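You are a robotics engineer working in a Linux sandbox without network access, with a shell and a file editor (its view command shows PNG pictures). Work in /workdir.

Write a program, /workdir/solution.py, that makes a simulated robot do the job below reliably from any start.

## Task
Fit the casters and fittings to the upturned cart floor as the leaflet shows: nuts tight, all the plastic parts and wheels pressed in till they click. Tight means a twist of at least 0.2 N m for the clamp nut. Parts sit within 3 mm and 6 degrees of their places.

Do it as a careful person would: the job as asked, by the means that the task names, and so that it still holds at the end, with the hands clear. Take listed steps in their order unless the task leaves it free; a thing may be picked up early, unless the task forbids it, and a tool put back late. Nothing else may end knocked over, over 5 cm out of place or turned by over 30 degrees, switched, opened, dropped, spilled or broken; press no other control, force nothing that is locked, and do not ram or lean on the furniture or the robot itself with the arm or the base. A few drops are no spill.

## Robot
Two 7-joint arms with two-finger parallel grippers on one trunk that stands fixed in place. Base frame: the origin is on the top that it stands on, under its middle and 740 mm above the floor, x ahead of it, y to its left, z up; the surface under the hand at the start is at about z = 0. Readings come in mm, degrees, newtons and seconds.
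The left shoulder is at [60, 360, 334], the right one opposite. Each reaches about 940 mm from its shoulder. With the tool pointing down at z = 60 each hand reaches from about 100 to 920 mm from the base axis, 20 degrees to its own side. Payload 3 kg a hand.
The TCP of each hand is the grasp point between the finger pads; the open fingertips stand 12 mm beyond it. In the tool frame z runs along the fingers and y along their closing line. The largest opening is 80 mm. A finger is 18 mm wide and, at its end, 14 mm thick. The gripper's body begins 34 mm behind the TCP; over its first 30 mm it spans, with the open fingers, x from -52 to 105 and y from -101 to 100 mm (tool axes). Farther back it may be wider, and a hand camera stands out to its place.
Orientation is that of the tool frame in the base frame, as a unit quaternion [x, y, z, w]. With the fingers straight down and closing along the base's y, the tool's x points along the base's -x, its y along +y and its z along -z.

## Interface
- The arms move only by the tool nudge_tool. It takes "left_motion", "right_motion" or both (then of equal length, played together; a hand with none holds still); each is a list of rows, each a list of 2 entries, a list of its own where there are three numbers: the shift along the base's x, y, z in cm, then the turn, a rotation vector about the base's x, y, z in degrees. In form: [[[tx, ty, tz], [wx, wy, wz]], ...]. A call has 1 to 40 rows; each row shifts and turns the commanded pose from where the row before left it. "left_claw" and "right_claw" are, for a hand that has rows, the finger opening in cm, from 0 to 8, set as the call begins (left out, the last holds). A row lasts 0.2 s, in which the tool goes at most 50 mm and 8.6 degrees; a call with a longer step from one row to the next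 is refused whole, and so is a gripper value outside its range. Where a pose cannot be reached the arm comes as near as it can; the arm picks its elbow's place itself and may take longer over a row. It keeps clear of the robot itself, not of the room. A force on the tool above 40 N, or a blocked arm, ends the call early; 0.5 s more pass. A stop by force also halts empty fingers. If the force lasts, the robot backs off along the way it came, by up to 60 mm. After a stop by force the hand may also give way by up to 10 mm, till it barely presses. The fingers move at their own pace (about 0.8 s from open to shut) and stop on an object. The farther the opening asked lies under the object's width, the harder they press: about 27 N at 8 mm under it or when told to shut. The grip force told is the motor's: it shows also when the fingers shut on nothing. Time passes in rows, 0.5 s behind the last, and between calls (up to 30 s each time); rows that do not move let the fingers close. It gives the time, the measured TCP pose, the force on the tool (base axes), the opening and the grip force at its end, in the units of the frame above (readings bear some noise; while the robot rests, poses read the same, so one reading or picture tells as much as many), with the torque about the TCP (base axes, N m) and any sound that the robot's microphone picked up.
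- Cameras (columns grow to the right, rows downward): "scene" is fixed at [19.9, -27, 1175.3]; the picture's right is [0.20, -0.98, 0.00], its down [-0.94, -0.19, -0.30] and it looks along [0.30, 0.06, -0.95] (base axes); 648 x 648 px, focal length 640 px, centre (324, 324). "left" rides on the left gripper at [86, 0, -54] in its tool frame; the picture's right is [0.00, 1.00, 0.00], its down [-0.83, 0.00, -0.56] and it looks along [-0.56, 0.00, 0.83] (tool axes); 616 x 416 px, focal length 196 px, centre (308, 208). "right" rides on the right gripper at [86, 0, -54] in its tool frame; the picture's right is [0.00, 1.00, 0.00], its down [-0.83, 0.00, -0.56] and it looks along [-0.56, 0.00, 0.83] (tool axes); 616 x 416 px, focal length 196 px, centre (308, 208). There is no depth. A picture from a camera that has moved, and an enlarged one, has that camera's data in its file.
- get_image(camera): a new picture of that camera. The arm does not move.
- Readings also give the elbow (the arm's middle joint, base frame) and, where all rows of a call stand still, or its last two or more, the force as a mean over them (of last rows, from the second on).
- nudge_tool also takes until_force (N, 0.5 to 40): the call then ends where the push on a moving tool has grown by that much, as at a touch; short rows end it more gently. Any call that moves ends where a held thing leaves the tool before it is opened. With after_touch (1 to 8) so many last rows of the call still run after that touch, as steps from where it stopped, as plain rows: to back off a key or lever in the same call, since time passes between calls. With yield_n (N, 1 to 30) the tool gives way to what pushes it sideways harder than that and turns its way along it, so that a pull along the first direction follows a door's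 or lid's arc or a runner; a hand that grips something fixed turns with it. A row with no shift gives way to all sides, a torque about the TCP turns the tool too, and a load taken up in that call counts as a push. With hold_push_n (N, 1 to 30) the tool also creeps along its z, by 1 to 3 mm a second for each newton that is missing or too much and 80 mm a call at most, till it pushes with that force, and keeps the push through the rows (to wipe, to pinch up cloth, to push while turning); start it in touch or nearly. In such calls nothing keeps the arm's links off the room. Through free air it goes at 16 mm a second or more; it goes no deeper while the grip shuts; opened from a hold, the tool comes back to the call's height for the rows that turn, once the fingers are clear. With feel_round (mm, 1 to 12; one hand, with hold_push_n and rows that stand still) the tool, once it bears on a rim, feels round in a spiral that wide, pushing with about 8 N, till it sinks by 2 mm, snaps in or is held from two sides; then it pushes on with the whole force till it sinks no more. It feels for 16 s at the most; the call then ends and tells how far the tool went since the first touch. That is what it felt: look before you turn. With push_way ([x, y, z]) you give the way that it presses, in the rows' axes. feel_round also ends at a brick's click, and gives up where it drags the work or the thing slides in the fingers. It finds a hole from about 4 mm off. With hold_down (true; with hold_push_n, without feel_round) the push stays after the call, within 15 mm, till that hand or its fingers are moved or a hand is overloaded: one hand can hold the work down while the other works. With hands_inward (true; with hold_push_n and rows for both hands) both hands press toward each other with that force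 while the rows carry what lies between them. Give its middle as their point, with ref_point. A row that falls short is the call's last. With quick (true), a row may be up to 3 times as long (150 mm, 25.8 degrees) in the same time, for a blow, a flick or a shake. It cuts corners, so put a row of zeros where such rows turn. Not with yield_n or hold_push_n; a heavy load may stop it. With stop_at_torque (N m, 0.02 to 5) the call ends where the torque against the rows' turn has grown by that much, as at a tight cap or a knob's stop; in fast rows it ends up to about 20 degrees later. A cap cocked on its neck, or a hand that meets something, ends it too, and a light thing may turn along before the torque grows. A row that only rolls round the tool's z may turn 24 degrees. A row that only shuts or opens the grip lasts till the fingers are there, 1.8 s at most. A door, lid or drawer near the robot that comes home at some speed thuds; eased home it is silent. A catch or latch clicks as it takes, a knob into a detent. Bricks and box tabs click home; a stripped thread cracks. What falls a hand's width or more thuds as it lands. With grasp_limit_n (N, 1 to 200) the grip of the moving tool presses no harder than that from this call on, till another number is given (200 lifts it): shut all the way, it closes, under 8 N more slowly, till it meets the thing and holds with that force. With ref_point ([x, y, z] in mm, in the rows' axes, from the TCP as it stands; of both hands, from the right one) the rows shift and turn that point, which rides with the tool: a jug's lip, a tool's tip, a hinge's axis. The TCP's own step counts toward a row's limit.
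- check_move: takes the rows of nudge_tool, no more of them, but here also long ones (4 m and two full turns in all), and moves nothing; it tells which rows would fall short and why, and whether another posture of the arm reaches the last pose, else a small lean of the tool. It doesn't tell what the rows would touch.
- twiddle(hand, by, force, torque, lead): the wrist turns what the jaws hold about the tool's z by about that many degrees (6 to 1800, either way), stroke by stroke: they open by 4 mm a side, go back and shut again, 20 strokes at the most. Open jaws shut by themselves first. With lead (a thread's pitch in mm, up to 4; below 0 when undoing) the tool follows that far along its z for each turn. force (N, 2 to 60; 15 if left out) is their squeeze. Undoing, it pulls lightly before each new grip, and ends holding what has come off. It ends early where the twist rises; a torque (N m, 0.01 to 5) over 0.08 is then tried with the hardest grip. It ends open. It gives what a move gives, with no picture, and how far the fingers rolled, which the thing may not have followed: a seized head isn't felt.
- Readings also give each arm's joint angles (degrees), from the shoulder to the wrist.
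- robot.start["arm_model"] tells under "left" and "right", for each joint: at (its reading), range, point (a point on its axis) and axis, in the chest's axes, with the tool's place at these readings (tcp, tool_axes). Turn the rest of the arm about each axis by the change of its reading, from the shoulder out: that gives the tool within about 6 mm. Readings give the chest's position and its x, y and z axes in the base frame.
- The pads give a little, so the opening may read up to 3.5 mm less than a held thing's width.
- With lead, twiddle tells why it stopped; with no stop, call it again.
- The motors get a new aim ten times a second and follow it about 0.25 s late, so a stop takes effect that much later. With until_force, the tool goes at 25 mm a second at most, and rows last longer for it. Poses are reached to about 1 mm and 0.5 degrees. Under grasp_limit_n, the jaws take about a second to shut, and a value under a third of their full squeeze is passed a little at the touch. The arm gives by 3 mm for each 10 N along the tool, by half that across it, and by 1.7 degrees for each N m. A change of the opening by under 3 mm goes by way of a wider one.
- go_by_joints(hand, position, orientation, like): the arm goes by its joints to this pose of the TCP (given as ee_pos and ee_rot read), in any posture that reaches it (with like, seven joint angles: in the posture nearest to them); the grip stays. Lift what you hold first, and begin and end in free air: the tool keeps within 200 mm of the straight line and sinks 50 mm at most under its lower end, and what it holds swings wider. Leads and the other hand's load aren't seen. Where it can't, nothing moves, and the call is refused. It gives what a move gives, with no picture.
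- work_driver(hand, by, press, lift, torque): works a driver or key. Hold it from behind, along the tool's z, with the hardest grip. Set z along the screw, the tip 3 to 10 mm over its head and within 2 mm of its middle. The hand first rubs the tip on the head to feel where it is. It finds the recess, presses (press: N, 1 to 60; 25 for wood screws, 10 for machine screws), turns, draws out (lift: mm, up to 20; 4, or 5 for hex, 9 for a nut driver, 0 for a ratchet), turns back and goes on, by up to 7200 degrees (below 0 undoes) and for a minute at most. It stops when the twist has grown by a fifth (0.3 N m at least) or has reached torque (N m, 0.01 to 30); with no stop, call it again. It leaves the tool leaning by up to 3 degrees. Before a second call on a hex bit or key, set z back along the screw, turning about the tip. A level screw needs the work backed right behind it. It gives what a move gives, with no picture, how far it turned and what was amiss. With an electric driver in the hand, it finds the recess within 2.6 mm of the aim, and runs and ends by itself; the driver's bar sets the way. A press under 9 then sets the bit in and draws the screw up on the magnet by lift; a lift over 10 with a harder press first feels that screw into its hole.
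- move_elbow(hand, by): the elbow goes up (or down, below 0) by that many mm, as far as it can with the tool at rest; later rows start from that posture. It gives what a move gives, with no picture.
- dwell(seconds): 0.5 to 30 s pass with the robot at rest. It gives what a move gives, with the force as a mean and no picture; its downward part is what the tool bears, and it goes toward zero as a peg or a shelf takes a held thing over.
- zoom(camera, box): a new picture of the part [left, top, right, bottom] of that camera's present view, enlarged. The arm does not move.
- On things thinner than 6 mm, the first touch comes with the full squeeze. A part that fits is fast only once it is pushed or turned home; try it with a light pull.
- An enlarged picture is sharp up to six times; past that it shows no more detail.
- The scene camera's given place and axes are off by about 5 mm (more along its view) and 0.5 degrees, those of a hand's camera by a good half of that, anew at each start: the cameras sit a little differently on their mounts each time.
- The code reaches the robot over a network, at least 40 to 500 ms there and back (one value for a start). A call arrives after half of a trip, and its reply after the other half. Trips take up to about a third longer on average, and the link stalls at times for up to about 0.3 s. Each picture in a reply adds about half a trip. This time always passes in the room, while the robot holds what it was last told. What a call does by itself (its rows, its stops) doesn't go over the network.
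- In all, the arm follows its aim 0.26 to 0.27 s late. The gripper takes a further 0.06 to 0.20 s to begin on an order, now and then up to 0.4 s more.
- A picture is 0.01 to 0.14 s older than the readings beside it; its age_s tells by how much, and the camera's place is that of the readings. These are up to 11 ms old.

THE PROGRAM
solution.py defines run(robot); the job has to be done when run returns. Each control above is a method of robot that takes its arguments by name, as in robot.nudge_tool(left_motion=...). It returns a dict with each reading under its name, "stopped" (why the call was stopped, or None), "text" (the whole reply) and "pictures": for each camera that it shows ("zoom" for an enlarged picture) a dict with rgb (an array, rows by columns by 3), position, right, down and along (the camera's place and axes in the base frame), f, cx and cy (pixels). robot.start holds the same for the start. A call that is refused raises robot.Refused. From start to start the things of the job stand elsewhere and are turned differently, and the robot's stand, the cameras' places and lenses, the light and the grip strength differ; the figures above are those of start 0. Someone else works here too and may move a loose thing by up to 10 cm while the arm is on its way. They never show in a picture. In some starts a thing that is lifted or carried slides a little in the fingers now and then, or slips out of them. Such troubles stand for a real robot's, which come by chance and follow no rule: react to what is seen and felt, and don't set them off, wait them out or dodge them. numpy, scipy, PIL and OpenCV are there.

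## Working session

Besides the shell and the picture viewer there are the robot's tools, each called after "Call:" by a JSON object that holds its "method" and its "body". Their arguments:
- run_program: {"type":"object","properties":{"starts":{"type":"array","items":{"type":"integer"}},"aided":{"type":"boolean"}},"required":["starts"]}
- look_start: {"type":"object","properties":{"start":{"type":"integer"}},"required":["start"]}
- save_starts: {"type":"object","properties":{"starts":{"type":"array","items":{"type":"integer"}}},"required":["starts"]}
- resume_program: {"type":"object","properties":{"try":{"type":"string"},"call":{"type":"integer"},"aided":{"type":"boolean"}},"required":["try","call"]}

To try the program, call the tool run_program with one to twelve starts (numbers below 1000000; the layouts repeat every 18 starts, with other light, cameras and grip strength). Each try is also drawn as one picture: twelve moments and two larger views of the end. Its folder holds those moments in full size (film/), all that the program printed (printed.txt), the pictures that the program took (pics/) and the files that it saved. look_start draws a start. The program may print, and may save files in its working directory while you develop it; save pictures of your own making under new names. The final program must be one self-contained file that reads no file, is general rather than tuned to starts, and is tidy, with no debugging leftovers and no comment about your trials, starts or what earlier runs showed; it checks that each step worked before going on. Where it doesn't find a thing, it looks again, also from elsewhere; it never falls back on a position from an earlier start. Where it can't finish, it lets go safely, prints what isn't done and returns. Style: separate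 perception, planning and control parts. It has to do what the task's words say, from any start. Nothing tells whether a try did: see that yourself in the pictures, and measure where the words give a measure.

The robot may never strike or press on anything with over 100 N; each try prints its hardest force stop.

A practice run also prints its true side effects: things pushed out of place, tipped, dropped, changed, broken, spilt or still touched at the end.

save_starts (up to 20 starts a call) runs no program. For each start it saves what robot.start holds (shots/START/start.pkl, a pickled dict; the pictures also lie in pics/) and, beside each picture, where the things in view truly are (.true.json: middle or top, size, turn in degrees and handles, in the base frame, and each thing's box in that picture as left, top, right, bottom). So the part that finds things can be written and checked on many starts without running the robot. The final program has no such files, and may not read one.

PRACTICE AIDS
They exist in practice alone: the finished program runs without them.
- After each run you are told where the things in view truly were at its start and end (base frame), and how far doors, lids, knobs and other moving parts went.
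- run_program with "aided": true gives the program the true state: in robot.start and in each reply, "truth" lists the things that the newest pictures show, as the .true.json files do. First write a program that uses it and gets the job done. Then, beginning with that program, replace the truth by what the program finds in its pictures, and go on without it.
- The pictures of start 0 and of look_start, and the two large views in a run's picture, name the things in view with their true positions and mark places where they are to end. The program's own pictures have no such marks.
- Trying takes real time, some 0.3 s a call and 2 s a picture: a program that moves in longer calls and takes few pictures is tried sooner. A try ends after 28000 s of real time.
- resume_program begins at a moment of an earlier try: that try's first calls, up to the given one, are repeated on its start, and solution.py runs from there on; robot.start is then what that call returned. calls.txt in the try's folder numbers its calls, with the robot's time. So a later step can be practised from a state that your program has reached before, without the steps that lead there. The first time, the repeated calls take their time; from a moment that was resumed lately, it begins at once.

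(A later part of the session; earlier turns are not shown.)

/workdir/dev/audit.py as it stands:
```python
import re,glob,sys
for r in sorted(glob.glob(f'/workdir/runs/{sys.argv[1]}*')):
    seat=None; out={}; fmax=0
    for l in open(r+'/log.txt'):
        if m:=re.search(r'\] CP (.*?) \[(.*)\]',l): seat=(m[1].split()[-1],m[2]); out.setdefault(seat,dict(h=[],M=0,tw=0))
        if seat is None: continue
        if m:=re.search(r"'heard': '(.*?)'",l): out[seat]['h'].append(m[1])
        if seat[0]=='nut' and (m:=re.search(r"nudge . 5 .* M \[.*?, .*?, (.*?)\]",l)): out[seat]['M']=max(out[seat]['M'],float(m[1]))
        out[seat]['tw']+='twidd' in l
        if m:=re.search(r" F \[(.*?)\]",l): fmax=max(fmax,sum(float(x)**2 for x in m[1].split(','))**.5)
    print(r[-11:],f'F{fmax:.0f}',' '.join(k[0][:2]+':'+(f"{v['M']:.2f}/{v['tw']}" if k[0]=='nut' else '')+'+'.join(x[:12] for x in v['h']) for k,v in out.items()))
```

```bash
cd /workdir && ./S 042_start31 | cut -c1-260 | head -120
```

```text
[49 t75] > survey .
[49 t75] = find_parts rail 2 [[0.72,rail@[400. 396 6]L0],[0.67,rail@[497 412 6]L0]]
[49 t75] = find_parts ring 1 [[0.79,ring@[ 448 -105 14. ]L0]]
[49 t75] = find_parts fork 4 [[0.66,fork@[244 485 19]L0],[0.62,fork@[240. 329. 19]L0],[0.59,fork@[363. 595 19]L0],[0.59,fork@[162 148 19]
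[49 t75] = find_parts wheel 4 [[0.66,wheel@[ 177 -252 24]L0],[0.66,wheel@[115 -53 24]L0],[0.65,wheel@[218 17 24]L0],[0.62,wheel@[262 -61 24]L0],[0.12,wheel@[ 98 -39
[49 t75] = find_parts nut 4 [[0.71,nut@[ 582 -308 10]L0],[0.70,nut@[ 340 -193 10]L0],[0.60,nut@[ 206 -150 10]L0],[0.60,nut@[ 220. -369 10]
[49 t75] = find_parts catch 2 [[0.61,catch@[ 428 -420 12]L0],[0.55,catch@[ 616 -184 12]L0],[0.30,catch@[278 693 12]L0]]
[49 t75] = find_parts bush 2 [[0.76,bush@[347 -56 11]L0],[0.64,bush@[ 343 -242 11]L3],[0.12,bush@[ 400. -225 19]L3]]
[121 t196] r 12 [-303.17 253.51 -2 ] (488.3,-65.1,279 y-28 p29.9) F [-1.1, 1.8, -0] M [-0.09, -0.09, 0.01] w 0 stopped in row 7 (right hand): the held thing left the tool; the comm
[121 t196] ! fit TROUBLE the right hand didnt get there: stopped in row 7 (right hand): the held thing left the tool
[121 t196] PRINT Trying again: the right hand didnt get there: stopped in row 7 (right hand): the held thing left the tool.
[131 t209] = find_parts catch 1 [[0.60,catch@[ 532 -102 8]L2]]
[131 t209] > set_aside catch@[ 532 -102 8]L2,<right c22 w25 p6.0,6 o0
[167 t272] = find_parts catch 1 [[0.60,catch@[ 557 -404 8]L2]]
[167 t272] > set_aside catch@[ 557 -404 8]L2,<right c24 w38 p6.0,6 o0
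[174 t284] > set_aside catch@[ 560 -406 8]L2,<right c2 w38 p6.0,6 o0
[181 t301] > set_aside catch@[ 560 -407 12]L4,<right c23 w38 p6.0,6 o0
[188 t315] > set_aside catch@[ 564 -411. 8]L2,<right c2 w38 p6.0,6 o0
[195 t329] > set_aside catch@[ 560 -407 12]L4,<right c23 w38 p6.0,6 o0
[202 t344] > set_aside catch@[ 564 -410 8]L2,<right c2 w38 p6.0,6 o0
[209 t357] > set_aside catch@[ 560 -407 12]L4,<right c23 w38 p6.0,6 o0
[216 t372] > set_aside catch@[ 564 -410 8]L2,<right c2 w38 p6.0,6 o0
[223 t387] > set_aside catch@[ 560 -407 12]L4,<right c23 w38 p6.0,6 o0
[230 t402] > set_aside catch@[ 558 -404. 8]L2,<right c2 w38 p6.0,6 o0
[263 t454] = find_parts catch 1 [[0.60,catch@[ 558 -402 8]L2]]
[263 t454] > set_aside catch@[ 558 -402 8]L2,<right c2 w38 p6.0,6 o0
[293 t505] = find_parts catch 1 [[0.60,catch@[ 558 -401 8]L2]]
[293 t505] > set_aside catch@[ 558 -401 8]L2,<right c2 w38 p6.0,6 o0
[329 t562] = find_parts catch 1 [[0.60,catch@[ 555 -403 8]L2]]
[329 t562] > set_aside catch@[ 555 -403 8]L2,<right c2 w38 p6.0,6 o0
[360 t615] = find_parts catch 1 [[0.60,catch@[ 557 -401 8]L2]]
[360 t615] > set_aside catch@[ 557 -401 8]L2,<right c2 w38 p6.0,6 o0
[394 t671] = find_parts catch 1 [[0.60,catch@[ 557. -401 8]L2]]
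[394 t671] > set_aside catch@[ 557. -401 8]L2,<right c2 w38 p6.0,6 o0
[427 t726] = find_parts catch 1 [[0.61,catch@[ 557 -404 8]L2]]
[427 t726] > set_aside catch@[ 557 -404 8]L2,<right c2 w38 p6.0,6 o0
[459 t779] = find_parts catch 1 [[0.61,catch@[ 557 -401 8]L2]]
[459 t779] > set_aside catch@[ 557 -401 8]L2,<right c2 w38 p6.0,6 o0
[490 t831] = find_parts catch 1 [[0.60,catch@[ 558 -402. 8]L2]]
[490 t831] > set_aside catch@[ 558 -402. 8]L2,<right c2 w38 p6.0,6 o0
[528 t891] = find_parts catch 1 [[0.60,catch@[ 557. -402 8]L2]]
[528 t891] > set_aside catch@[ 557. -402 8]L2,<right c2 w38 p6.0,6 o0
[563 t947] = find_parts catch 1 [[0.60,catch@[ 557. -403 8]L2]]
[563 t947] > set_aside catch@[ 557. -403 8]L2,<right c2 w38 p6.0,6 o0
[593 t998] = find_parts catch 1 [[0.61,catch@[ 556 -400 8]L2]]
[593 t998] > set_aside catch@[ 556 -400 8]L2,<right c2 w38 p6.0,6 o0
[624 t1050] = find_parts catch 1 [[0.60,catch@[ 557 -402 8]L2]]
[624 t1050] PRINT EXC Trouble("catch 2 cant be fitted")
```

```bash
cd /workdir && python dev/audit.py 042; cat src/30_planning.py
```

```text
042_start31 F2 ri:snap ca:snap ca:thud
042_start32 F7 ri:snap ca:snap ca:snap bu:snap bu:snap ra: ra: fo: fo: fo: fo: nu:0.32/4 nu:0.29/5 nu:0.33/4 nu:0.30/4 wh:snap wh:snap wh:snap wh:snap
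042_start33 F17 ri:snap ca:snap ca:snap bu:snap bu:snap ra: ra: fo: fo: fo: fo: nu:0.35/4 nu:0.35/4 nu:0.33/4 nu:0.33/4 wh:snap wh:snap wh:snap wh:snap
042_start34 F6 ri:snap ca:snap ca:snap bu:snap bu:snap ra: ra: fo: fo: fo: fo: nu:0.30/4 nu:0.38/4 nu:0.31/4 nu:0.39/4 wh:snap wh:snap wh:snap wh:snap
042_start35 F7 ri:snap ca:snap ca:snap bu:snap bu:snap ra: ra: fo: fo: fo: fo: nu:0.32/4 nu:0.40/4 nu:0.33/4 nu:0.33/4 wh:snap wh:snap wh:snap wh:snap
042_start36 F7 ri:snap ca:snap ca:snap bu:snap bu:snap ra: ra: fo: fo: fo: fo: nu:0.35/4 nu:0.49/5 nu:0.36/4 nu:0.50/4 wh:snap wh:snap wh:snap wh:snap

# ======================================================================================================
# Planning
# ======================================================================================================

FINGER_POINTS, BODY_POINTS = surface(FINGER, 3.5), surface(HAND_BODY, 12)
TALLEST_PART = 50.0
FITS = ((6.0, 4, 0), (3.5, 2, 5), (2.0, 1, 16))      # the play of each finger, the margin round it, the cost


def finger_points(opening, shut_to=np.inf):
    """Points on both fingers, also where they sweep as they shut."""
    faces = FINGER_POINTS[FINGER_POINTS[:, 1] < 1]
    points = np.concatenate([FINGER_POINTS + [0, opening / 2, 0]]
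                            + [faces + [0, gap / 2, 0] for gap in np.arange(min(shut_to, opening), opening, 12)])
    return np.r_[points, points * [1, -1, 1]]


def between(start, end, shift_step, turn_step):
    """Evenly spaced poses after start, up to end."""
    step = step_between(start, end)
    count = max(1, int(np.ceil(max(norm(step[:3]) / shift_step, norm(step[3:]) / turn_step))))
    return [moved(start, step * (number + 1) / count) for number in range(count)]


def traced(poses, shift_step, turn_step):
    return np.array([poses[0]] + [pose for start, end in zip(poses, poses[1:]) for pose in between(start, end, shift_step, turn_step)])


def thinned(poses):
    """As few of the poses as rows of full length allow."""
    steps = np.array([step_between(start, end) for start, end in zip(poses, poses[1:])])
    stride = max(1, int(1 / max(norm(steps[:, :3], axis=1).max() / 45, norm(steps[:, 3:], axis=1).max() / 8, 1e-3)))
    return poses[:0:-stride][::-1]


class Room:
    """A map of heights. What is clear of it can also come and go straight from above."""
    CORNER, SIZE = (-150, -950), (1100, 1900)

    def __init__(self, solids):
        triangles = np.concatenate(solids)
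        heights = np.zeros(self.SIZE, np.float32)
        corners = ((triangles[..., :2] - self.CORNER)[..., ::-1] * 8).round().astype(np.int32)
        tops = triangles[..., 2].max(axis=1)
        for index in np.argsort(tops):
            cv2.fillConvexPoly(heights, corners[index], float(tops[index]), shift=3)
        self._maps = {0: heights}

    def heights(self, points, margin):
        """The highest thing within a margin of each point."""
        if margin not in self._maps:
            square = round(0.41 * margin)
            self._maps[margin] = cv2.dilate(cv2.dilate(self._maps[0], np.ones((2 * square + 1,) * 2)),
                                            cv2.getStructuringElement(cv2.MORPH_CROSS, (3, 3)), iterations=margin - square)
        rows, columns = ((points[..., axis] + (0.5 - self.CORNER[axis])).astype(np.int32) for axis in (0, 1))
        return self._maps[margin].take(rows * self.SIZE[1] + columns, mode="clip")

    def clear(self, poses, points, margin, headroom):
        """Which of the poses keep all the points, given in the pose's frame, clear."""
        free = np.ones(len(poses), bool)
        poses, points = poses[:, :3].astype(np.float32), np.c_[points, np.ones(len(points))].astype(np.float32)
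        for sample in (points[::32], points[::6], points):
            left = np.flatnonzero(free)
            for index in np.array_split(left, 1 + len(left) * len(sample) // 50000):
                world = (poses[index] @ sample.T).swapaxes(1, 2)
                free[index] = np.all(world[..., 2] > self.heights(world, margin) + headroom, axis=1)
        return free


ROBOT_ROOM = Room([lathe([(radius, 1500), (0, 1500)], *place, sides=60)            # what the arms keep their hands out of
                   for place, radius in ((FEET[0], 103), (FEET[1], 103), ((0, 0), 35.5))])


class Arm:
    """The kinematics of one arm. A posture is a row of seven joint angles."""
    EASY = np.array([0.0, 10.0, 0.0, 118.0, 0.0, 52.0, 0.0])

    def __init__(self, start, hand):
        model = start["arm_model"][hand]
        chest = frame(start["chest axes"], start["chest position"])
        self.at, (self.low, self.high) = np.array(model["at"]), np.array(model["range"], float).T
        self.axes, self.pivots = np.array(model["axis"]) @ chest[:3, :3].T, apply(chest, model["point"])
        self.tool = chest @ frame(model["tool_axes"], model["tcp"])
        self.twists = np.zeros((7, 4, 4))
        self.twists[:, :3, :3] = np.cross(np.eye(3), self.axes[:, None])
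        self.twists[:, :3, 3] = np.cross(self.pivots, self.axes)

    def forward(self, postures):
        """The tool's pose, the joints' axes and the joints' pivots for each posture."""
        angles = np.radians(postures - self.at).T[..., None, None]
        twists = self.twists[:, None]
        links = np.stack(list(itertools.accumulate(np.eye(4) + np.sin(angles) * twists + (1 - np.cos(angles)) * twists @ twists,
                                                   np.matmul)), axis=1)
        lines = links[..., :3, :3] @ np.stack([self.axes, self.pivots], axis=2)
        return links[:, -1] @ self.tool, lines[..., 0], lines[..., 1] + links[..., :3, 3]

    def solve(self, poses, seeds=None):
        """Postures with the elbow up that reach the poses, and the room (degrees) that each has to the nearest limit."""
        if seeds is None:
            seeds = np.tile(self.EASY, (len(poses), 1))
            bearing = heading((poses[:, :3, 3] - 200 * poses[:, :3, 2] - self.pivots[0]).T)
            seeds[:, 0] = bearing * np.sign(self.axes[0, 2])
            seeds[:, 6] = (heading(poses[:, :3, 1].T) - 90 - bearing) * np.sign(self.axes[6, 2])
        postures, middle = np.array(seeds, float), (self.low + self.high) / 2
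        for _ in range(20):
            postures[:, :6] = np.clip(postures[:, :6], self.low[:6], self.high[:6])
            tools, axes, pivots = self.forward(postures)
            miss = np.c_[(poses - tools)[:, :3, 3] / 300, np.cross(tools[:, :3, :3], poses[:, :3, :3], axis=1).sum(axis=2) / 2][..., None]
            jacobian = np.concatenate([np.cross(axes, tools[:, None, :3, 3] - pivots) / 300, axes], axis=2).swapaxes(1, 2)
            drift = np.radians(middle - postures)[..., None] * np.array([0, 0, 0.3, 0, 0.05, 0, 0])[:, None]
            step = drift + jacobian.swapaxes(1, 2) @ np.linalg.solve(jacobian @ jacobian.swapaxes(1, 2) + 1e-3 * np.eye(6),
                                                                     miss - jacobian @ drift)
            postures += np.degrees(step[..., 0] / np.maximum(1, np.abs(step).max(axis=1) / 0.35))
        postures[:, 6] = (postures[:, 6] - middle[6] + 180) % 360 + middle[6] - 180
        slack = np.minimum(postures - self.low, self.high - postures).min(axis=1)
        return postures, np.where(norm(miss[..., 0], axis=1) < 0.01, slack, -1)

    def clear(self, room, postures):
        """Which of the postures keep the forearm and the wrist clear."""
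        tools, _, pivots = self.forward(postures)
        points = np.concatenate([np.linspace(pivots[:, 3], pivots[:, 5], 5, axis=1), apply(tools, [WRIST])], axis=1)
        return np.all(points[..., 2] > room.heights(points, 75) + 70, axis=1)


def grips_on(thing, holds):
    """The tool poses that take a thing by the holds, and what each costs for being shallow or off balance."""
    poses, costs = [np.zeros((0, 4, 4))], [np.zeros(0)]
    pose, balance = thing.pose, apply(thing.pose, thing.kind.balance)
    if thing.kind.yaws == ROUND and abs(pose[2, 2]) > 0.99:          # so that one grip points straight at the nearer arm's foot
        outward = min((pose[:2, 3] - foot for foot in FEET), key=norm)
        pose = moved(pose, np.r_[0, 0, 0, 0, 0, heading(outward) - heading(pose[:, 0])])
    for hold, side in itertools.product(holds, (1, -1)):
        axis = side * pose[:3, :3] @ hold.axis
        if abs(axis[2]) > 0.25:
            continue
        patch, down = apply(pose, hold.patch), unit(axis * axis[2] - UP)
        for pitch in hold.pitches:
            tool = frame([np.cross(axis, down), axis, down], patch.mean(axis=0)) @ turn(y=pitch)
            local = apply(inv(tool), patch)
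            sideways = np.arange(-5, 6) * 4.0
            offsets = np.array([(x, 0, local[:, 2].min() + depth - FINGER_TIP) for depth in np.arange(3, 22, 1.5)
                                for x in sideways[np.abs(sideways) < np.abs(local[:, 0]).max() + 4.5]])
            x, _, z = np.moveaxis(local - offsets[:, None], -1, 0)
            touched = (np.abs(x) < PAD_HALF_WIDTH - 1) & (z > PAD_ROOT) & (z < FINGER_TIP - 0.4)
            count = np.maximum(touched.sum(axis=1), 1)
            contact = touched @ patch / count[:, None]
            good = count >= 0.24 * count.max()
            cost = (hold.cost + 5 * (count.max() / count - 1) + 0.5 * np.abs((touched * x).sum(axis=1) / count)
                    + 0.25 * norm((contact - balance)[:, :2], axis=1) + 0.02 * np.abs(offsets[:, 0]))
            tools = np.tile(tool, (len(offsets), 1, 1))
            tools[:, :3, 3] = apply(tool, offsets)
            poses.append(tools[good])
            costs.append(cost[good])
    return np.concatenate(poses), np.concatenate(costs)


def pinches_on(thing):
    """(width, tool poses, costs) of grips across the whole of a part, in whatever way it lies."""
    balance, grips = apply(thing.pose, thing.kind.balance), {}
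    points = apply(thing.pose, surface(thing.kind.shape.triangles, 1.5))
    points = points[norm(points - balance, axis=1) < 70]
    for yaw, pitch in itertools.product(range(0, 360, 10), (0, 20, -20, 40)):
        tool = tool_pose(balance, yaw, pitch)
        local = apply(inv(tool), points)
        for x, depth in itertools.product((0, -6, 6, -12, 12, -24, 24, -36, 36), (5, 8, 11, 14, 17)):
            around = local[np.abs(local[:, 0] - x) < PAD_HALF_WIDTH + 1]
            slab = around[np.abs(around[:, 0] - x) < PAD_HALF_WIDTH - 1]
            if len(slab) < 20:
                continue
            tip = slab[:, 2].min() + depth
            pinched = slab[slab[:, 2] < tip]
            low, high = pinched[:, 1].min(), pinched[:, 1].max()
            one, other = pinched[pinched[:, 1] < low + 0.8][:, ::2], pinched[pinched[:, 1] > high - 0.8][:, ::2]
            offset = np.maximum(np.maximum(one.min(axis=0) - other.max(axis=0), other.min(axis=0) - one.max(axis=0)), 0)
            skew = np.degrees(np.arctan2(norm(offset), high - low))
            flare = np.ptp(around[around[:, 2] < tip + 2, 1]) - (high - low)
            if skew < 35 and flare < 3 and 1 < high - low < 68:
                pose = tool @ shift(x, (low + high) / 2, tip - FINGER_TIP)
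                cost = 0.6 * skew + 5 * flare + 60 / depth + 0.25 * norm((apply(pose, (0, 0, 8)) - balance)[:2])
                grips.setdefault(2 * np.ceil((high - low) / 2), []).append((pose, cost))
    return [(width, *map(np.array, zip(*found))) for width, found in grips.items()]


def lean_of(poses):
    return np.degrees(np.arccos(np.clip(-poses[..., 2, 2], -1, 1)))


@dataclass
class Goal:
    """The poses at which a part may be let go, with what each costs."""
    poses: np.ndarray
    costs: np.ndarray
    lean: float = 75.0                               # the most that the hand may lean there
    exact: bool = False                              # rules out the rough holds
    anyhow: bool = False                             # any grip will do, as it doesn't matter how the part comes to lie


@dataclass
class Transfer:
    """How a part is taken from where it lies to a target."""
    cost: float
    hand: str
    grip: np.ndarray                                 # the tool in the part's frame
    width: float
    play: float                                      # of each finger as the part is taken
    way_out: list                                    # where the part goes, in its own frame, before it can be lifted
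    target: np.ndarray
    release_play: float
    anyhow: bool


class Planner:
    def __init__(self, start):
        self.arms = {hand: Arm(start, hand) for hand in HANDS}
        self.region = np.ones(PLAN.shape[:2], bool)
        self.surroundings = []
        self.shunned = []                            # (hand, pose) that turned out not to work
        self._postures, self._room = {}, (None, None)

    def set_table(self, region):
        """Takes note of the table, of the wall behind it and of the room that the things on the tables beside it may take."""
        (_, right), (back, left) = PLAN[region].min(axis=0), PLAN[region].max(axis=0)
        self.region = region
        self.surroundings = [box((back + 20, 1200), (-1200, 1200), (0, 900))] + [
            box((x, 1200), ys, (0, 125)) for x, gap in ((0, 170), (back - 200, 40))
            for ys in ((left + gap, 1200), (-1200, right - gap))]

    def room(self, things):
        key = [(thing.kind, thing.pose.tobytes()) for thing in things]
        if key != self._room[0]:
            self._room = key, Room(self.surroundings + [thing.triangles for thing in things])
        return self._room[1]

    def reach_cost(self, hand, room, poses):
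        """What it costs the arm to reach each pose from above; infinite where it can't."""
        if not len(poses):
            return np.zeros(0)
        keys = np.c_[poses[:, :3, 1:3].reshape(-1, 6) * 20, poses[:, :3, 3] / 25].round().astype(int)
        arm, keys = self.arms[hand], [(hand, key.tobytes()) for key in keys]
        new = {key: pose for key, pose in zip(keys, poses) if key not in self._postures}
        if new:
            postures, slack = arm.solve(np.array(list(new.values())))
            slack = np.minimum(slack, arm.solve(shift(z=70) @ np.array(list(new.values())), postures)[1])
            self._postures.update(zip(new, np.c_[postures, slack]))
        solved = np.array([self._postures[key] for key in keys])
        postures, slack = solved[:, :7], solved[:, 7]
        costs = np.where((slack > 4) & arm.clear(room, postures),
                         0.02 * np.maximum(30 - slack, 0) ** 2 + 0.02 * np.abs(postures[:, [0, 2, 4]]).sum(axis=1), np.inf)
        to_other_arm = norm(apply(poses, [WRIST])[:, 0, :2] - self.arms[HANDS[hand == "left"]].pivots[0, :2], axis=1)
        costs += np.where(to_other_arm > 220, 0.15 * np.maximum(350 - to_other_arm, 0), np.inf)
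        for other in [pose for name, pose in self.shunned if name == hand]:
            angles, distances = norm(rotation_of(poses @ inv(other)), axis=1), norm((poses - other)[:, :2, 3], axis=1)
            costs[(angles < 18) & (distances < 40)] += 30
            costs[(angles < 4) & (distances < 2)] = np.inf
        return costs

    @staticmethod
    def body_clear(room, poses):
        free = room.clear(poses, BODY_POINTS, 7, 4)
        free[free] = ROBOT_ROOM.clear(poses[free], BODY_POINTS, 0, 0)
        return free

    def fit_cost(self, room, poses, width):
        """What it costs the hand to fit in at each pose, and the play that its fingers can have there."""
        costs, plays = np.full(len(poses), np.inf), np.zeros(len(poses))
        index = np.arange(len(poses))
        for number, (play, margin, cost) in enumerate(FITS[::-1]):
            index = index[room.clear(poses[index], finger_points(width + 2 * play, width), margin, 0.7 + margin / 2)]
            if number == 0:
                index = index[self.body_clear(room, poses[index])]
            costs[index], plays[index] = cost + 0.15 * lean_of(poses[index]), play
        index = np.flatnonzero(plays)
        costs[index] += 10 * ~room.clear(shift(z=70) @ poses[index], BODY_POINTS, 15, 10)    # close to something tall
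        cramped = index[~ROBOT_ROOM.clear(poses[index], finger_points(width + 4), 2, 0)]   # wide open, they may straddle the foot
        wide = room.clear(poses[cramped], finger_points(80, width), 2, 1.7) & ROBOT_ROOM.clear(poses[cramped], finger_points(80), 2, 0)
        costs[cramped] += np.where(wide, 15, np.inf)
        plays[cramped] = wide * (80 - width) / 2
        return costs, plays

    def ways_out(self, thing, others):
        """The ways (lists of poses) by which a part can come from under the floor; one empty way if it lies free."""
        floor = next(other for other in others if other.kind is FLOOR)
        plate, points = Room([floor.triangles]), surface(thing.kind.shape.triangles, 4)
        if thing.middle[2] > FLOOR_TOP + 5 or plate.clear(thing.pose[None], points, 1, -3)[0]:
            return [[]]
        below = Room([other.triangles for other in others if other.triangles[..., 2].min() < FLOOR_UNDERSIDE])
        world = apply(thing.pose, points)
        away = heading(thing.middle - world[plate.heights(world, 1) > 0].mean(axis=0))
        ways = [[shift(*apply(turn(z=away + angle), (length, 0, 0))) @ thing.pose]
                for length in (6, 12, 20, 30, 45, 60, 80, 110, 150) for angle in sorted(range(-180, 180, 15), key=abs)]
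        hole = floor.pose[:3, 3]
        for side in (1, -1) if norm((thing.middle - hole)[:2]) < HOLE_RADIUS else ():
            reach = thing.kind.shape.corners[:, 1].max()
            end = shift(*(hole - thing.middle)[:2]) @ thing.pose @ shift(y=-side * (reach + 8))
            way = [shift(z=angle / 30) @ end @ turn(x=side * angle) @ shift(y=side * reach) for angle in range(0, 41, 8)]
            ends = apply(way[-1], [(0, -reach, 1), (0, reach, 1)])
            ways.append(way + [shift(*(hole - ends.mean(axis=0))[:2]) @ way[-1]])

        def passes(way):
            world = apply(traced([thing.pose] + way, 4, 4), points)
            under = (world[..., 2] < FLOOR_UNDERSIDE + 0.5) | (world[..., 2] > plate.heights(world, 0) - 1)
            bumps = np.sum(~under | (world[..., 2] < below.heights(world, 1) - 2), axis=1)
            return bumps[-1] == 0 and bumps.max() <= bumps[0]
        ends_free = plate.clear(np.array([way[-1] for way in ways]), points, max(3, round(thing.kind.shape.radius / 14)), -3)
        return list(itertools.islice((way for way, free in zip(ways, ends_free) if free and passes(way)), 4)) or [[]]

    def transfer(self, thing, others, goal, favoured=None, limit=np.inf):
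        """The cheapest Transfer of a part to a goal, if there is one that costs less than the limit."""
        room, itself = self.room(others), Room([thing.triangles])
        ways, best = self.ways_out(thing, others), None
        holds = [hold for hold in thing.kind.holds if not (hold.rough and goal.exact)]
        grips = [(width, *grips_on(thing, [hold for hold in holds if hold.width == width]))
                 for width in sorted({hold.width for hold in holds})]
        for width, picks, costs in grips + (pinches_on(thing) if goal.anyhow else []):
            least = costs + 0.15 * lean_of(picks)
            for chunk in np.array_split(np.argsort(least), 1 + len(costs) // 500):
                if not len(chunk) or least[chunk[0]] > limit - 3:
                    break
                chunk = chunk[itself.clear(picks[chunk], finger_points(width + 12, width + 7), 1, 1)
                              & itself.clear(picks[chunk], BODY_POINTS, 7, 3)]
                for plan in self._pair(thing, room, picks[chunk], costs[chunk], width, ways, goal):
                    plan.cost += 3 * (plan.hand != favoured)
                    if plan.cost < limit:
                        best, limit = plan, plan.cost
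        return best

    def _pair(self, thing, room, picks, costs, width, ways, goal):
        """For each hand, the best combination of one of the picks with one of the goal's poses."""
        fit, plays = self.fit_cost(room, picks, width)
        grips, way_numbers = inv(thing.pose) @ picks, np.full(len(picks), -1)
        for number, way in enumerate(ways):
            index = np.flatnonzero(np.isfinite(fit) & (way_numbers < 0))
            for pose in traced([thing.pose] + way, 6, 6)[1:]:
                tools = pose @ grips[index]
                index = index[room.clear(tools, finger_points(width), 2, 0.7) & self.body_clear(room, tools)]
            way_numbers[index] = number
        for hand in HANDS:
            index = np.flatnonzero(way_numbers >= 0)
            pick_costs = costs[index] + fit[index] + 2 * way_numbers[index] + self.reach_cost(hand, room, picks[index])
            index, pick_costs = index[np.isfinite(pick_costs)], pick_costs[np.isfinite(pick_costs)]
            places = (goal.poses @ grips[index, None]).reshape(-1, 4, 4)
            totals = (pick_costs[:, None] + goal.costs).ravel()
            usable = np.flatnonzero((lean_of(places) < goal.lean) & (np.abs(places[:, 2, 1]) < 0.3))
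            place_costs, release_plays = self.fit_cost(room, places[usable], width)
            place_costs[np.isfinite(place_costs)] += self.reach_cost(hand, room, places[usable][np.isfinite(place_costs)])
            if np.isfinite(place_costs).any():
                best = np.argmin(totals[usable] + place_costs)
                pick, target = index[usable[best] // len(goal.poses)], goal.poses[usable[best] % len(goal.poses)]
                yield Transfer(totals[usable[best]] + place_costs[best], hand, grips[pick], width, plays[pick],
                               [inv(thing.pose) @ pose for pose in ways[way_numbers[pick]]], target, release_plays[best], goal.anyhow)

    def resting_places(self, thing, others, rest, away_from=None):
        """Poses with the tilt of rest, on the roomiest parts of the table near a part."""
        room, kind = self.room(others), thing.kind
        spare = ndimage.distance_transform_edt(self.region & (room.heights(PLAN, 2) < 1)) * PLAN_STEP
        worth = (np.minimum(spare, 110) - 0.03 * norm(PLAN - thing.middle[:2], axis=2)
                 - 0.3 * np.maximum(np.abs(PLAN[..., 0] - 450) - 130, 0))
        if away_from is not None:
            worth[norm(PLAN - away_from[:2], axis=2) < 250] = -np.inf
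        poses = []
        for _ in range(6):
            spot = PLAN[np.unravel_index(worth.argmax(), worth.shape)]
            worth[norm(PLAN - spot, axis=2) < 70] = -np.inf
            poses += [shift(*spot) @ turn(z=yaw) @ kind.grounded(rest) for yaw in range(0, kind.period(rest), 45)]
        return np.array(poses)[room.clear(np.array(poses), kind.shape.skin, 15, -1)]

    @staticmethod
    def set_down(kind, places):
        """The goal of leaving a part at one of the places. On its side it may be let go aslant and drop flat."""
        poses, costs = [], []
        for number, place in enumerate(places):
            for yaw, slant in itertools.product((0, 15, -15), (0, 22, -22)) if kind.lie(place) else [(0, 0)]:
                pose = moved(place @ turn(x=slant), np.r_[0, 0, 0, 0, 0, yaw])
                pose[2, 3] -= apply(pose, kind.shape.corners)[:, 2].min()
                poses += list(pose @ kind.likes)
                costs += [0.3 * number + 0.3 * abs(slant)] * len(kind.likes)
        return Goal(np.reshape(poses, (-1, 4, 4)), np.array(costs))

    def next_move(self, thing, others, goal, favoured=None):
        """(Transfer, whether it ends at the goal). Where the direct way is poor or shut, it leads to a stopover."""
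        kind, goals = thing.kind, [goal]
        plan = self.transfer(thing, others, goal, favoured)
        if plan and plan.cost < 42:
            return plan, True
        limit, direct = plan.cost - 10 if plan else np.inf, plan
        for rest in kind.rests[:3:2] if kind.lie(thing.pose) else kind.rests[:1]:
            good = (place for place in self.resting_places(thing, others, rest)
                    if any(self.transfer(Thing(kind, place), others, each, limit=min(limit, 42)) for each in goals))
            stopovers = []
            while len(stopovers) < 3 and (places := list(itertools.islice(good, 4))):
                stopovers.append(self.set_down(kind, places))
                if plan := self.transfer(thing, others, stopovers[-1], favoured, limit + 10):
                    return plan, False
            goals += stopovers
        return direct, True

    def dump(self, thing, others, away_from=None):
        """The goal of leaving a part on the table with the tilt that it has."""
        places = self.resting_places(thing, others, thing.pose, away_from)
        poses = (places[:, None] @ thing.kind.likes[::3] if thing.kind.period(thing.pose) == 15 else places).reshape(-1, 4, 4)
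        return Goal(poses, np.linspace(0, 6, len(poses)), anyhow=True)

    def move_aside(self, thing, others, away_from=None, favoured=None):
        """A Transfer that takes a part out of the way, or None."""
        for lie in [] if thing.askew else sorted({0, thing.kind.lie(thing.pose)}):
            places = self.resting_places(thing, others, thing.kind.rests[lie], away_from)
            plan = self.transfer(thing, others, self.set_down(thing.kind, places), favoured, 70)
            if plan:
                return plan
        return self.transfer(thing, others, self.dump(thing, others, away_from), favoured)

    def put_down(self, hand, thing, others, tool, width):
        """Tool poses at which a hand can leave the part that it holds on the table, the best first."""
        room, goal = self.room(others), self.dump(thing, others)
        tools = goal.poses @ inv(thing.pose) @ tool
        costs = goal.costs + self.fit_cost(room, shift(z=8) @ tools, width)[0] + self.reach_cost(hand, room, tools)
        return [tools[index] for index in np.argsort(costs)[:3] if np.isfinite(costs[index])]

    def blockers(self, thing, others, goal):
        """The loose parts that have to go before a part can be moved on."""
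        def possible(gone):
            return self.next_move(thing, [other for other in others if other not in gone], goal)[0]
        distances = {other: min(norm(other.middle - place) for place in (thing.middle, goal.poses[0, :3, 3]))
                     - other.kind.shape.radius for other in others if other.kind in PARTS and not other.fitted}
        gone = sorted((other for other in distances if distances[other] < 150), key=distances.get)
        if not possible(gone):
            return []
        for other in gone[::-1]:
            if possible([each for each in gone if each is not other]):
                gone.remove(other)
        return gone

    def fits(self, things, pose, width):
        """Whether there is just room for a hand that holds something of that width."""
        room = self.room(things)
        return room.clear(pose[None], finger_points(width + 2), 0, 0)[0] and room.clear(pose[None], BODY_POINTS, 3, 2)[0]

    def stance(self, things, poses, costs, opening, margin, favoured, hands=HANDS):
        """(hand, pose) for the cheapest of the poses that an empty hand can take."""
        room = self.room(things)
        free = room.clear(poses, finger_points(opening), margin, margin / 2) & self.body_clear(room, poses)
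        totals = np.array([costs[free] + self.reach_cost(hand, room, poses[free]) + 5 * (hand != favoured) for hand in hands])
        if not np.isfinite(totals).any():
            raise Trouble("there is no room for the hand")
        hand, best = np.unravel_index(totals.argmin(), totals.shape)
        return hands[hand], poses[free][best]

    def routes(self, hand, things, posture, start, goal, points):
        """Ways over everything from above start to above goal, the lowest first.

        They lie between the straight line and the arc that the tool makes when all the joints turn evenly.
        """
        arm, room = self.arms[hand], self.room(things)
        points, seeds = np.r_[points, BODY_POINTS], np.array([posture, arm.solve(goal[None])[0][0]])
        for margin, level, straightness in itertools.product((12, 5), (0, 70, 85, 100, 115, 135, 170, 220, 280, 350, 420), (0.7, 0.3, 0)):
            ends = np.array([shift(z=max(level - pose[2, 3], 0)) @ pose for pose in (start, goal)])
            postures = np.linspace(*arm.solve(ends, seeds)[0], 25)
            poses = arm.forward(postures)[0]
            poses[:, :3, 3] += (np.linspace(*ends[:, :3, 3], 25) - poses[:, :3, 3]) * [straightness, straightness, 1]
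            poses[[0, -1]] = ends
            high = norm(ends[0, :2, 3] - ends[1, :2, 3]) < 40 or apply(poses, points)[..., 2].min() > TALLEST_PART + 5
            if high and room.clear(poses, points, margin, 10).all():
                postures, slack = arm.solve(poses, postures)
                if slack[1:].min() > 0 and arm.clear(room, postures).all():
                    yield poses
```

```bash
cd /workdir && cat src/10_models.py
```

```text
# ======================================================================================================
# Models of the hand, the work and the parts. A part's frame has z up as the part is fitted.
# ======================================================================================================

ROUND = tuple(range(0, 360, 15))
PITCHES = (0, 10, -10, 20, -20, 30, -30, 40, -35, 50, 60, 70)
FINGER_TIP, PAD_HALF_WIDTH, PAD_ROOT = 12.4, 8.7, -5.1
FINGER = np.concatenate([
    hull([(side * x, y, z) for side in (-1, 1) for y in (0, 14.2)
          for x, z in ((PAD_HALF_WIDTH, PAD_ROOT), (PAD_HALF_WIDTH, 10.2), (6.5, FINGER_TIP))]),
    hull([(side * x, y, z) for side in (-1, 1)
          for x, y, z in ((9, 8, -5), (9, 15, -5), (10.5, 14, -25), (10.5, 26, -25), (10.5, 14, -34), (10.5, 26, -34))])])
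FINGER_STRIPE = np.array([(PAD_HALF_WIDTH + 0.1, y, z) for y, z in ((9.2, -5.8), (14.3, -5.8), (14.3, 9.6), (9.2, 9.6))])
STRIPE_MARKS = [Shape(loop[None, :3], marks=[loop], spacing=0.4) for loop in (FINGER_STRIPE, FINGER_STRIPE[::-1] * [1, -1, 1])]
WRIST, FEET = (0, 0, -207), ((60, 360), (60, -360))
PALM = box((-22, 22), (-101, 101), (-100, -34))
HAND_BODY = np.concatenate([
    PALM, box((-52, 0), (-18, 18), (-100, -45.6)), lathe([(48, -260), (48, -100)], sides=12),
    hull([(x, y, z) for y in (-14, 14) for x, z in ((95.5, -47.5), (109, -68), (91, -100), (22, -100), (22, -70), (76, -60))])])

FLOOR_TOP, FLOOR_UNDERSIDE, RIM_TOP, STUD_TOP = 17.0, 14.0, 27.0, 37.0
FLOOR_XS, FLOOR_YS, HOLE_RADIUS, DOOR_LINE = (-137.1, 110.3), (-140.0, 140.0), 45.7, -118.1
STUDS = [(x, y) for x in (75.0, -75.0) for y in (55.0, -55.0)]
SLOTS = [(DOOR_LINE, y) for y in (36.0, -36.0)]
PIVOT_HOLES = [(DOOR_LINE, y) for y in (120.0, -120.0)]
RAIL_SHEET, FORK_SHEET, FORK_HOLE, FORK_PRONGS, AXLE_HEIGHT = 2.0, 2.5, -31.0, 24.0, 31.5


def floor_plate():
    corners = rectangle(FLOOR_XS, FLOOR_YS, FLOOR_TOP)
    border = np.concatenate([np.linspace(a, b, 12, endpoint=False) for a, b in zip(corners, np.roll(corners, -1, axis=0))])
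    hole = np.roll(circle(HOLE_RADIUS, FLOOR_TOP, sides=48), -30, axis=0)
    return skin([border, hole, hole - 0.8 * UP, hole * [1.2, 1.2, 1] - 0.8 * UP])


LABEL = (-124.5, -111.7), (60.6, 105.5)
STUD_SOLIDS = [lathe([(3.15, FLOOR_TOP), (3.15, STUD_TOP - 1.6), (1.6, STUD_TOP), (0, STUD_TOP)], x, y, 16) for x, y in STUDS]
FLOOR_MARKS = ([rectangle((x - 3.3, x + 3.3), (y - 11.4, y + 11.4), FLOOR_TOP - 0.3) for x, y in SLOTS]
               + [circle(4.8, FLOOR_TOP - 0.3, x, y) for x, y in PIVOT_HOLES]
               + [rectangle(*LABEL, FLOOR_TOP + 0.1)])
FLOOR_FACE = Shape(floor_plate(), *STUD_SOLIDS, marks=FLOOR_MARKS, creases=False)
FLOOR_RIM = skin([rectangle(np.add(FLOOR_XS, (inset, -inset)), np.add(FLOOR_YS, (inset, -inset)), z)
                  for inset, z in ((0, FLOOR_TOP - 2), (0, RIM_TOP), (2, RIM_TOP), (2, FLOOR_TOP))])


@dataclass
class Hold:
    """A way to pinch a part: across axis, with the pads somewhere on the patch (points of the middle plane)."""
    patch: np.ndarray
    axis: np.ndarray
    width: float
    cost: float = 0.0
    pitches: tuple = PITCHES

    @property
    def rough(self):
        """Whether it only does for moving the part about, not for fitting it."""
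        return self.cost >= 20


def holds_across(yaws, width, along, heights, across=0.0, **more):
    """Holds that close along the part's y turned by each yaw; the patch spans along and heights."""
    patch = np.array([(x, across, z) for x in np.arange(along[0], along[1] + 0.1, 1.5)
                      for z in np.arange(heights[0], heights[1] + 0.1)])
    return [Hold(apply(turn(z=yaw), patch), turn(z=yaw)[:3, 1], width, **more) for yaw in yaws]


def hold_by_ends(length, radius):
    """A hold along the z of a part, good for moving it while it lies on its side."""
    return [Hold(np.concatenate([circle(radius * share, length / 2, sides=12) for share in (0.3, 0.6, 1)]), UP, length, 20)]


@dataclass(eq=False)
class Kind:
    name: str
    shape: Shape
    colours: tuple
    count: int = 1
    yaws: tuple = (0, 180)                           # the turns about z that leave it alike
    tilts: tuple = ((0, 0, 0),)                      # the ways in which it can lie; it is fitted in the first
    holds: list = field(default_factory=list)
    balance: tuple = (0.0, 0.0, 0.0)                 # the centre of mass
    reversible: bool = False                         # alike when turned over
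    trim: tuple = ()                                 # colours that small pieces of it may have
    details: list = field(default_factory=list)      # shapes of the holes that the main shape leaves out
    raised: float = 0.0                              # the height of its lowest point at rest

    def __post_init__(self):
        self.likes = np.array([turn(z=yaw) @ turn(x=flip) for yaw in self.yaws for flip in (0, 180)[:1 + self.reversible]])
        self.rests = [self.grounded(turn(*tilt), self.raised) for tilt in self.tilts]

    def grounded(self, pose, height=0.0):
        """The pose shifted so that the part's middle is over the origin and its lowest point at a height."""
        x, y, _ = apply(pose, self.shape.middle)
        return shift(-x, -y, height - apply(pose, self.shape.corners)[:, 2].min()) @ pose

    def period(self, rest):
        """The least turn about the vertical after which it looks the same."""
        return next(yaw for yaw in (15, 180, 360)
                    if np.abs(rest @ self.likes - turn(z=yaw) @ rest)[:, :3, :3].max(axis=(1, 2)).min() < 0.01)

    def nearest(self, pose, reference):
        """Of the poses that put the part alike, the one that is turned least from a reference."""
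        alike = pose @ self.likes
        pose = alike[np.sum(alike[:, :3, :3] * reference[:3, :3], axis=(1, 2)).argmax()]
        return pose @ turn(z=rotation_of(inv(pose) @ reference)[2]) if self.yaws == ROUND else pose

    def gap(self, pose, other):
        """How far apart two poses put the part, at the most."""
        return norm(apply(self.nearest(pose, other) - other, self.shape.corners), axis=1).max()

    def tilts_from_rest(self, pose):
        """The angle between a pose and each way of lying."""
        return np.degrees(np.arccos([min(1, ((pose @ self.likes)[:, 2, :3] @ rest[2, :3]).max()) for rest in self.rests]))

    def lie(self, pose):
        """The index of the way of lying that is nearest to a pose."""
        return int(self.tilts_from_rest(pose).argmin())

    def tumbles(self, step):
        """Poses on the ground in all the tilts that it may come to have, about a step apart at its corners."""
        corners, poses = self.shape.corners - self.shape.middle, []
        left = Rotation.random(3000, 0).as_matrix()
        left = np.r_[np.array(self.rests)[:, :3, :3], left[np.ptp(left[:, 2] @ corners.T, axis=1) < 110]]
        while len(left):
            poses.append(self.grounded(frame(left[0].T, (0, 0, 0))))
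            for up in (poses[-1] @ self.likes)[:, 2, :3]:
                left = left[np.abs((left[:, 2] - up) @ corners.T).max(axis=1) > step]
        return poses


@dataclass(eq=False)
class Thing:
    kind: Kind
    pose: np.ndarray
    fitted: bool = False

    @property
    def middle(self):
        return apply(self.pose, self.kind.shape.middle)

    @property
    def triangles(self):
        return apply(self.pose, self.kind.shape.triangles)

    @property
    def bottom(self):
        return apply(self.pose, self.kind.shape.corners)[:, 2].min()

    @property
    def askew(self):
        """Whether it lies in a way in which it can't rest on level ground."""
        return self.kind.tilts_from_rest(self.pose).min() > 7

    def overlaps(self, other):
        """Whether a good share of the smaller of two things lies inside the larger."""
        small, large = sorted((self, other), key=lambda thing: thing.kind.shape.radius)
        if norm(small.middle - large.middle) > small.kind.shape.radius + large.kind.shape.radius:
            return False
        points = small.kind.shape.skin
        return buried(apply(small.pose, points[::1 + len(points) // 150]) + 1.5 * UP, large.triangles).mean() > 0.22


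def over_plate(floor, points, margin=0.0):
    """Which of the points lie straight over or under the plate of the floor, by a margin."""
    x, y, _ = apply(inv(floor), points).T
    return ((np.hypot(x, y) > HOLE_RADIUS + margin) & (x > FLOOR_XS[0] + margin) & (x < FLOOR_XS[1] - margin)
            & (np.abs(y) < FLOOR_YS[1] - margin))


def pierces(thing, floor):
    """Whether a thing would go through the plate of the floor."""
    points = apply(thing.pose, thing.kind.shape.skin)
    to_holes = norm(apply(inv(floor), points)[:, None, :2] - (SLOTS + PIVOT_HOLES), axis=2).min(axis=1)
    heights = points[over_plate(floor, points, 6) & (to_holes > 14), 2]
    return np.any(heights < FLOOR_UNDERSIDE - 1) and np.any(heights > FLOOR_TOP + 0.5)


def fork_shape():
    half = [(18, FORK_SHEET), (13, 39.8), (6.4, 39.8), (4.3, 36.5), (4.3, 27.5)]
    outline = [(FORK_PRONGS + y, z) for y, z in half + [(-y, z) for y, z in half[::-1]]]
    return Shape(box((-17, 17), (-45, 45), (0, FORK_SHEET)), extrusion(outline, (-15, -12)), extrusion(outline, (12, 15)),
                 marks=[circle(3.75, FORK_SHEET + 0.02, 0, FORK_HOLE)], spacing=1.0)


def wheel_shape():
    half = [(0, 16.8), (4, 16.8), (4, 10.7), (17.1, 10.7), (17.1, 10.4), (22.4, 10.4), (24.9, 8)]
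    return Shape(lathe([(radius, -z) for radius, z in half] + half[::-1], sides=32), spacing=1.0)


RING = Kind("ring", Shape(lathe([(41, 0), (44.8, 0), (44.8, 8), (50.8, 8), (50.8, 11), (44.8, 11), (44.8, 28), (41, 28),
                                 (41, 0)], sides=48)),
            ("pale",), 1, ROUND, ((0, 0, 0), (180, 0, 0)), holds_across(ROUND, 4, (-6, 6), (13, 28), 43), (0, 0, 13))
CATCH = Kind("door catch", Shape(box((-18.9, 18.9), (-7.8, 7.8), (10, 24.7), 0.55), box((-10.9, 10.9), (-2.75, 2.75), (3, 10)),
                                 box((-9.3, 9.3), (-1.7, 1.7), (0, 3)), box((-14, 14), (-8.2, 8.2), (13.3, 21)), spacing=0.7),
             ("brown",), 2, (0, 180), ((0, 0, 0), (0, 48, 0), (90, 0, 0), (0, 90, 0), (180, 0, 0)),
             holds_across([0], 16, (-12, 12), (11, 24)) + holds_across([90], 38, (-6, 6), (11, 24)) + hold_by_ends(25, 4),
             (0, 0, 16), trim=("pale",))
BUSH = Kind("pivot bush", Shape(lathe([(0, 0), (3.7, 0), (4.6, 2), (4.6, 10), (8.2, 10), (9, 10.8), (9, 22.8), (8, 23.8), (0, 23.8)]),
                                marks=[circle(3, 23.85)], spacing=0.7),
            ("pale",), 2, ROUND, ((0, 0, 0), (64, 0, 0), (90, 0, 0), (180, 0, 0)),
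            holds_across(ROUND[:12], 18, (0, 0), (11, 23)) + hold_by_ends(24, 3.5), (0, 0, 15))
RAIL = Kind("axle rail", Shape(extrusion([(-20, 0), (20, 0), (20, 13.8), (18, 13.8), (18, RAIL_SHEET), (-18, RAIL_SHEET),
                                          (-18, 13.8), (-20, 13.8)], (-134, 134)),
                               marks=[circle(3.6, RAIL_SHEET + 0.02, x, sides=36) for x in (-55, 55)], spacing=1.2, most=45),
            ("pale",), 2, (0, 180), ((0, 0, 0),),
            [hold for x in (0, -25, 25, -40, 40) for hold in holds_across([0], 40, (x - 9, x + 9), (1, 13))
             + holds_across([0, 180], 2, (x - 9, x + 9), (3, 13), 19, cost=10)], (0, 0, 4),
            details=[Shape(lathe([(7, RAIL_SHEET), (3.6, RAIL_SHEET), (3.6, 0), (7, 0)], x, sides=60)) for x in (-55, 55)])
FORK = Kind("caster fork", fork_shape(), ("pale",), 4, (0,), ((0, 0, 0), (0, 87, 0), (0, -87, 0), (-147, 0, 0), (180, 0, 0)),
            holds_across([90], 30, (11, 32), (12, 34))
            + [hold for x in (-15, 12)               # a prong tapers, and gets squeezed out of fingers that come from above
               for hold in holds_across([0], 31, (x, x + 3), (16, 34), FORK_PRONGS, cost=25, pitches=(60, 70))], (0, 11, 10))
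NUT = Kind("clamp nut", Shape(lathe([(3.4, 0), (8, 0), (8, 10), (12.9, 10), (12.9, 21.4), (12.6, 21.7), (3.4, 21.7), (3.4, 0)]),
                              spacing=0.7),
           ("yellow",), 4, ROUND, ((0, 0, 0), (64, 0, 0), (90, 0, 0), (180, 0, 0)),
           holds_across(ROUND[:12], 26, (0, 0), (10, 22)) + hold_by_ends(22, 6), (0, 0, 13))
WHEEL = Kind("wheel", wheel_shape(), ("black", "red"), 4, ROUND, ((90, 0, 0), (19, 0, 0), (0, 0, 0)),
             [Hold(np.concatenate([circle(radius, 0, sides=60) for radius in range(10, 23, 2)]), UP, 21)]
             + holds_across(ROUND[:12], 50, (0, 0), (-8, 8), cost=15), reversible=True)
PARTS = (RAIL, RING, FORK, WHEEL, NUT, CATCH, BUSH)

FLOOR = Kind("cart floor", Shape(FLOOR_FACE.triangles, FLOOR_RIM, marks=FLOOR_MARKS, spacing=3, creases=False), ("black",),
             yaws=(0,), raised=FLOOR_TOP - 2)
BATTENS = Kind("battens", Shape(*[box((-163, 137), (y - 15, y + 15), (0, FLOOR_UNDERSIDE)) for y in (-85, 85)], spacing=4),
               ("wood", "pale"))
STUDS_AND_LABEL = Kind("studs and label", Shape(*STUD_SOLIDS, box(*LABEL, (FLOOR_TOP - 1, FLOOR_TOP))), ("pale",))
FLOOR_PIECES = (FLOOR, BATTENS, STUDS_AND_LABEL)
LEAFLET = Kind("leaflet", Shape(skin([rectangle((z * 0.525, 188 - z * 0.19), (-210, 210), z) for z in np.linspace(0, 262, 27)]),
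                                hull(np.r_[rectangle((1, 187), (-209, 209), 0), rectangle((0, 188), (-210, 210), 0.1)]),
                                spacing=5), ("pale", "black", "yellow", "brown", "red", "wood"), yaws=(0,))
CARTON = Kind("carton", Shape(box((-80, 80), (-110, 110), (0, 110)), spacing=4), ("wood", "brown", "yellow"))
BLOCK = Kind("block", Shape(box((-66.2, 66.2), (-50.1, 50.1), (0, 16)), spacing=2), ("wood",))
STRIPS = Kind("strips", Shape(*[box((x - 4.2, x + 4.2), (-131.6, 131.6), (0, 8)) for x in (-23, 23)], spacing=2),
              ("wood", "pale"))
ARM_FOOT = Kind("arm foot", Shape(lathe([(0, 0), (72, 0), (72, 140), (60, 150), (60, 300), (0, 300)]),
                                  hull([(x, side * y, z) for side in (-1, 1) for z in (0, 20) for x, y in ((25, 75), (-20, 97), (-150, 60))]),
                                  spacing=10), ("pale", "black"))
POST_FOOT = Kind("post", Shape(lathe([(0, 0), (47, 0), (47, 15), (12, 15), (12, 300), (0, 300)]), spacing=10), ("pale", "black"))


FORK_SEATS = [shift(x, y, FLOOR_TOP + RAIL_SHEET) @ turn(z=0 if y > 0 else 180) @ shift(y=-FORK_HOLE) for x, y in STUDS]
SEATS = {                                            # in the floor's frame, in the order of the leaflet
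    RING: [shift(z=FLOOR_TOP - 8)],
    CATCH: [shift(x, y, FLOOR_TOP - 10) @ turn(z=90) for x, y in SLOTS],
    BUSH: [shift(x, y, FLOOR_TOP - 10) for x, y in PIVOT_HOLES],
    RAIL: [shift(x, 0, FLOOR_TOP) @ turn(z=90) for x, _ in STUDS[::2]],
    FORK: FORK_SEATS,
    NUT: [shift(x, y, FLOOR_TOP + RAIL_SHEET + FORK_SHEET) for x, y in STUDS],
    WHEEL: [seat @ shift(0, FORK_PRONGS, AXLE_HEIGHT) @ turn(y=90) for seat in FORK_SEATS]}
```

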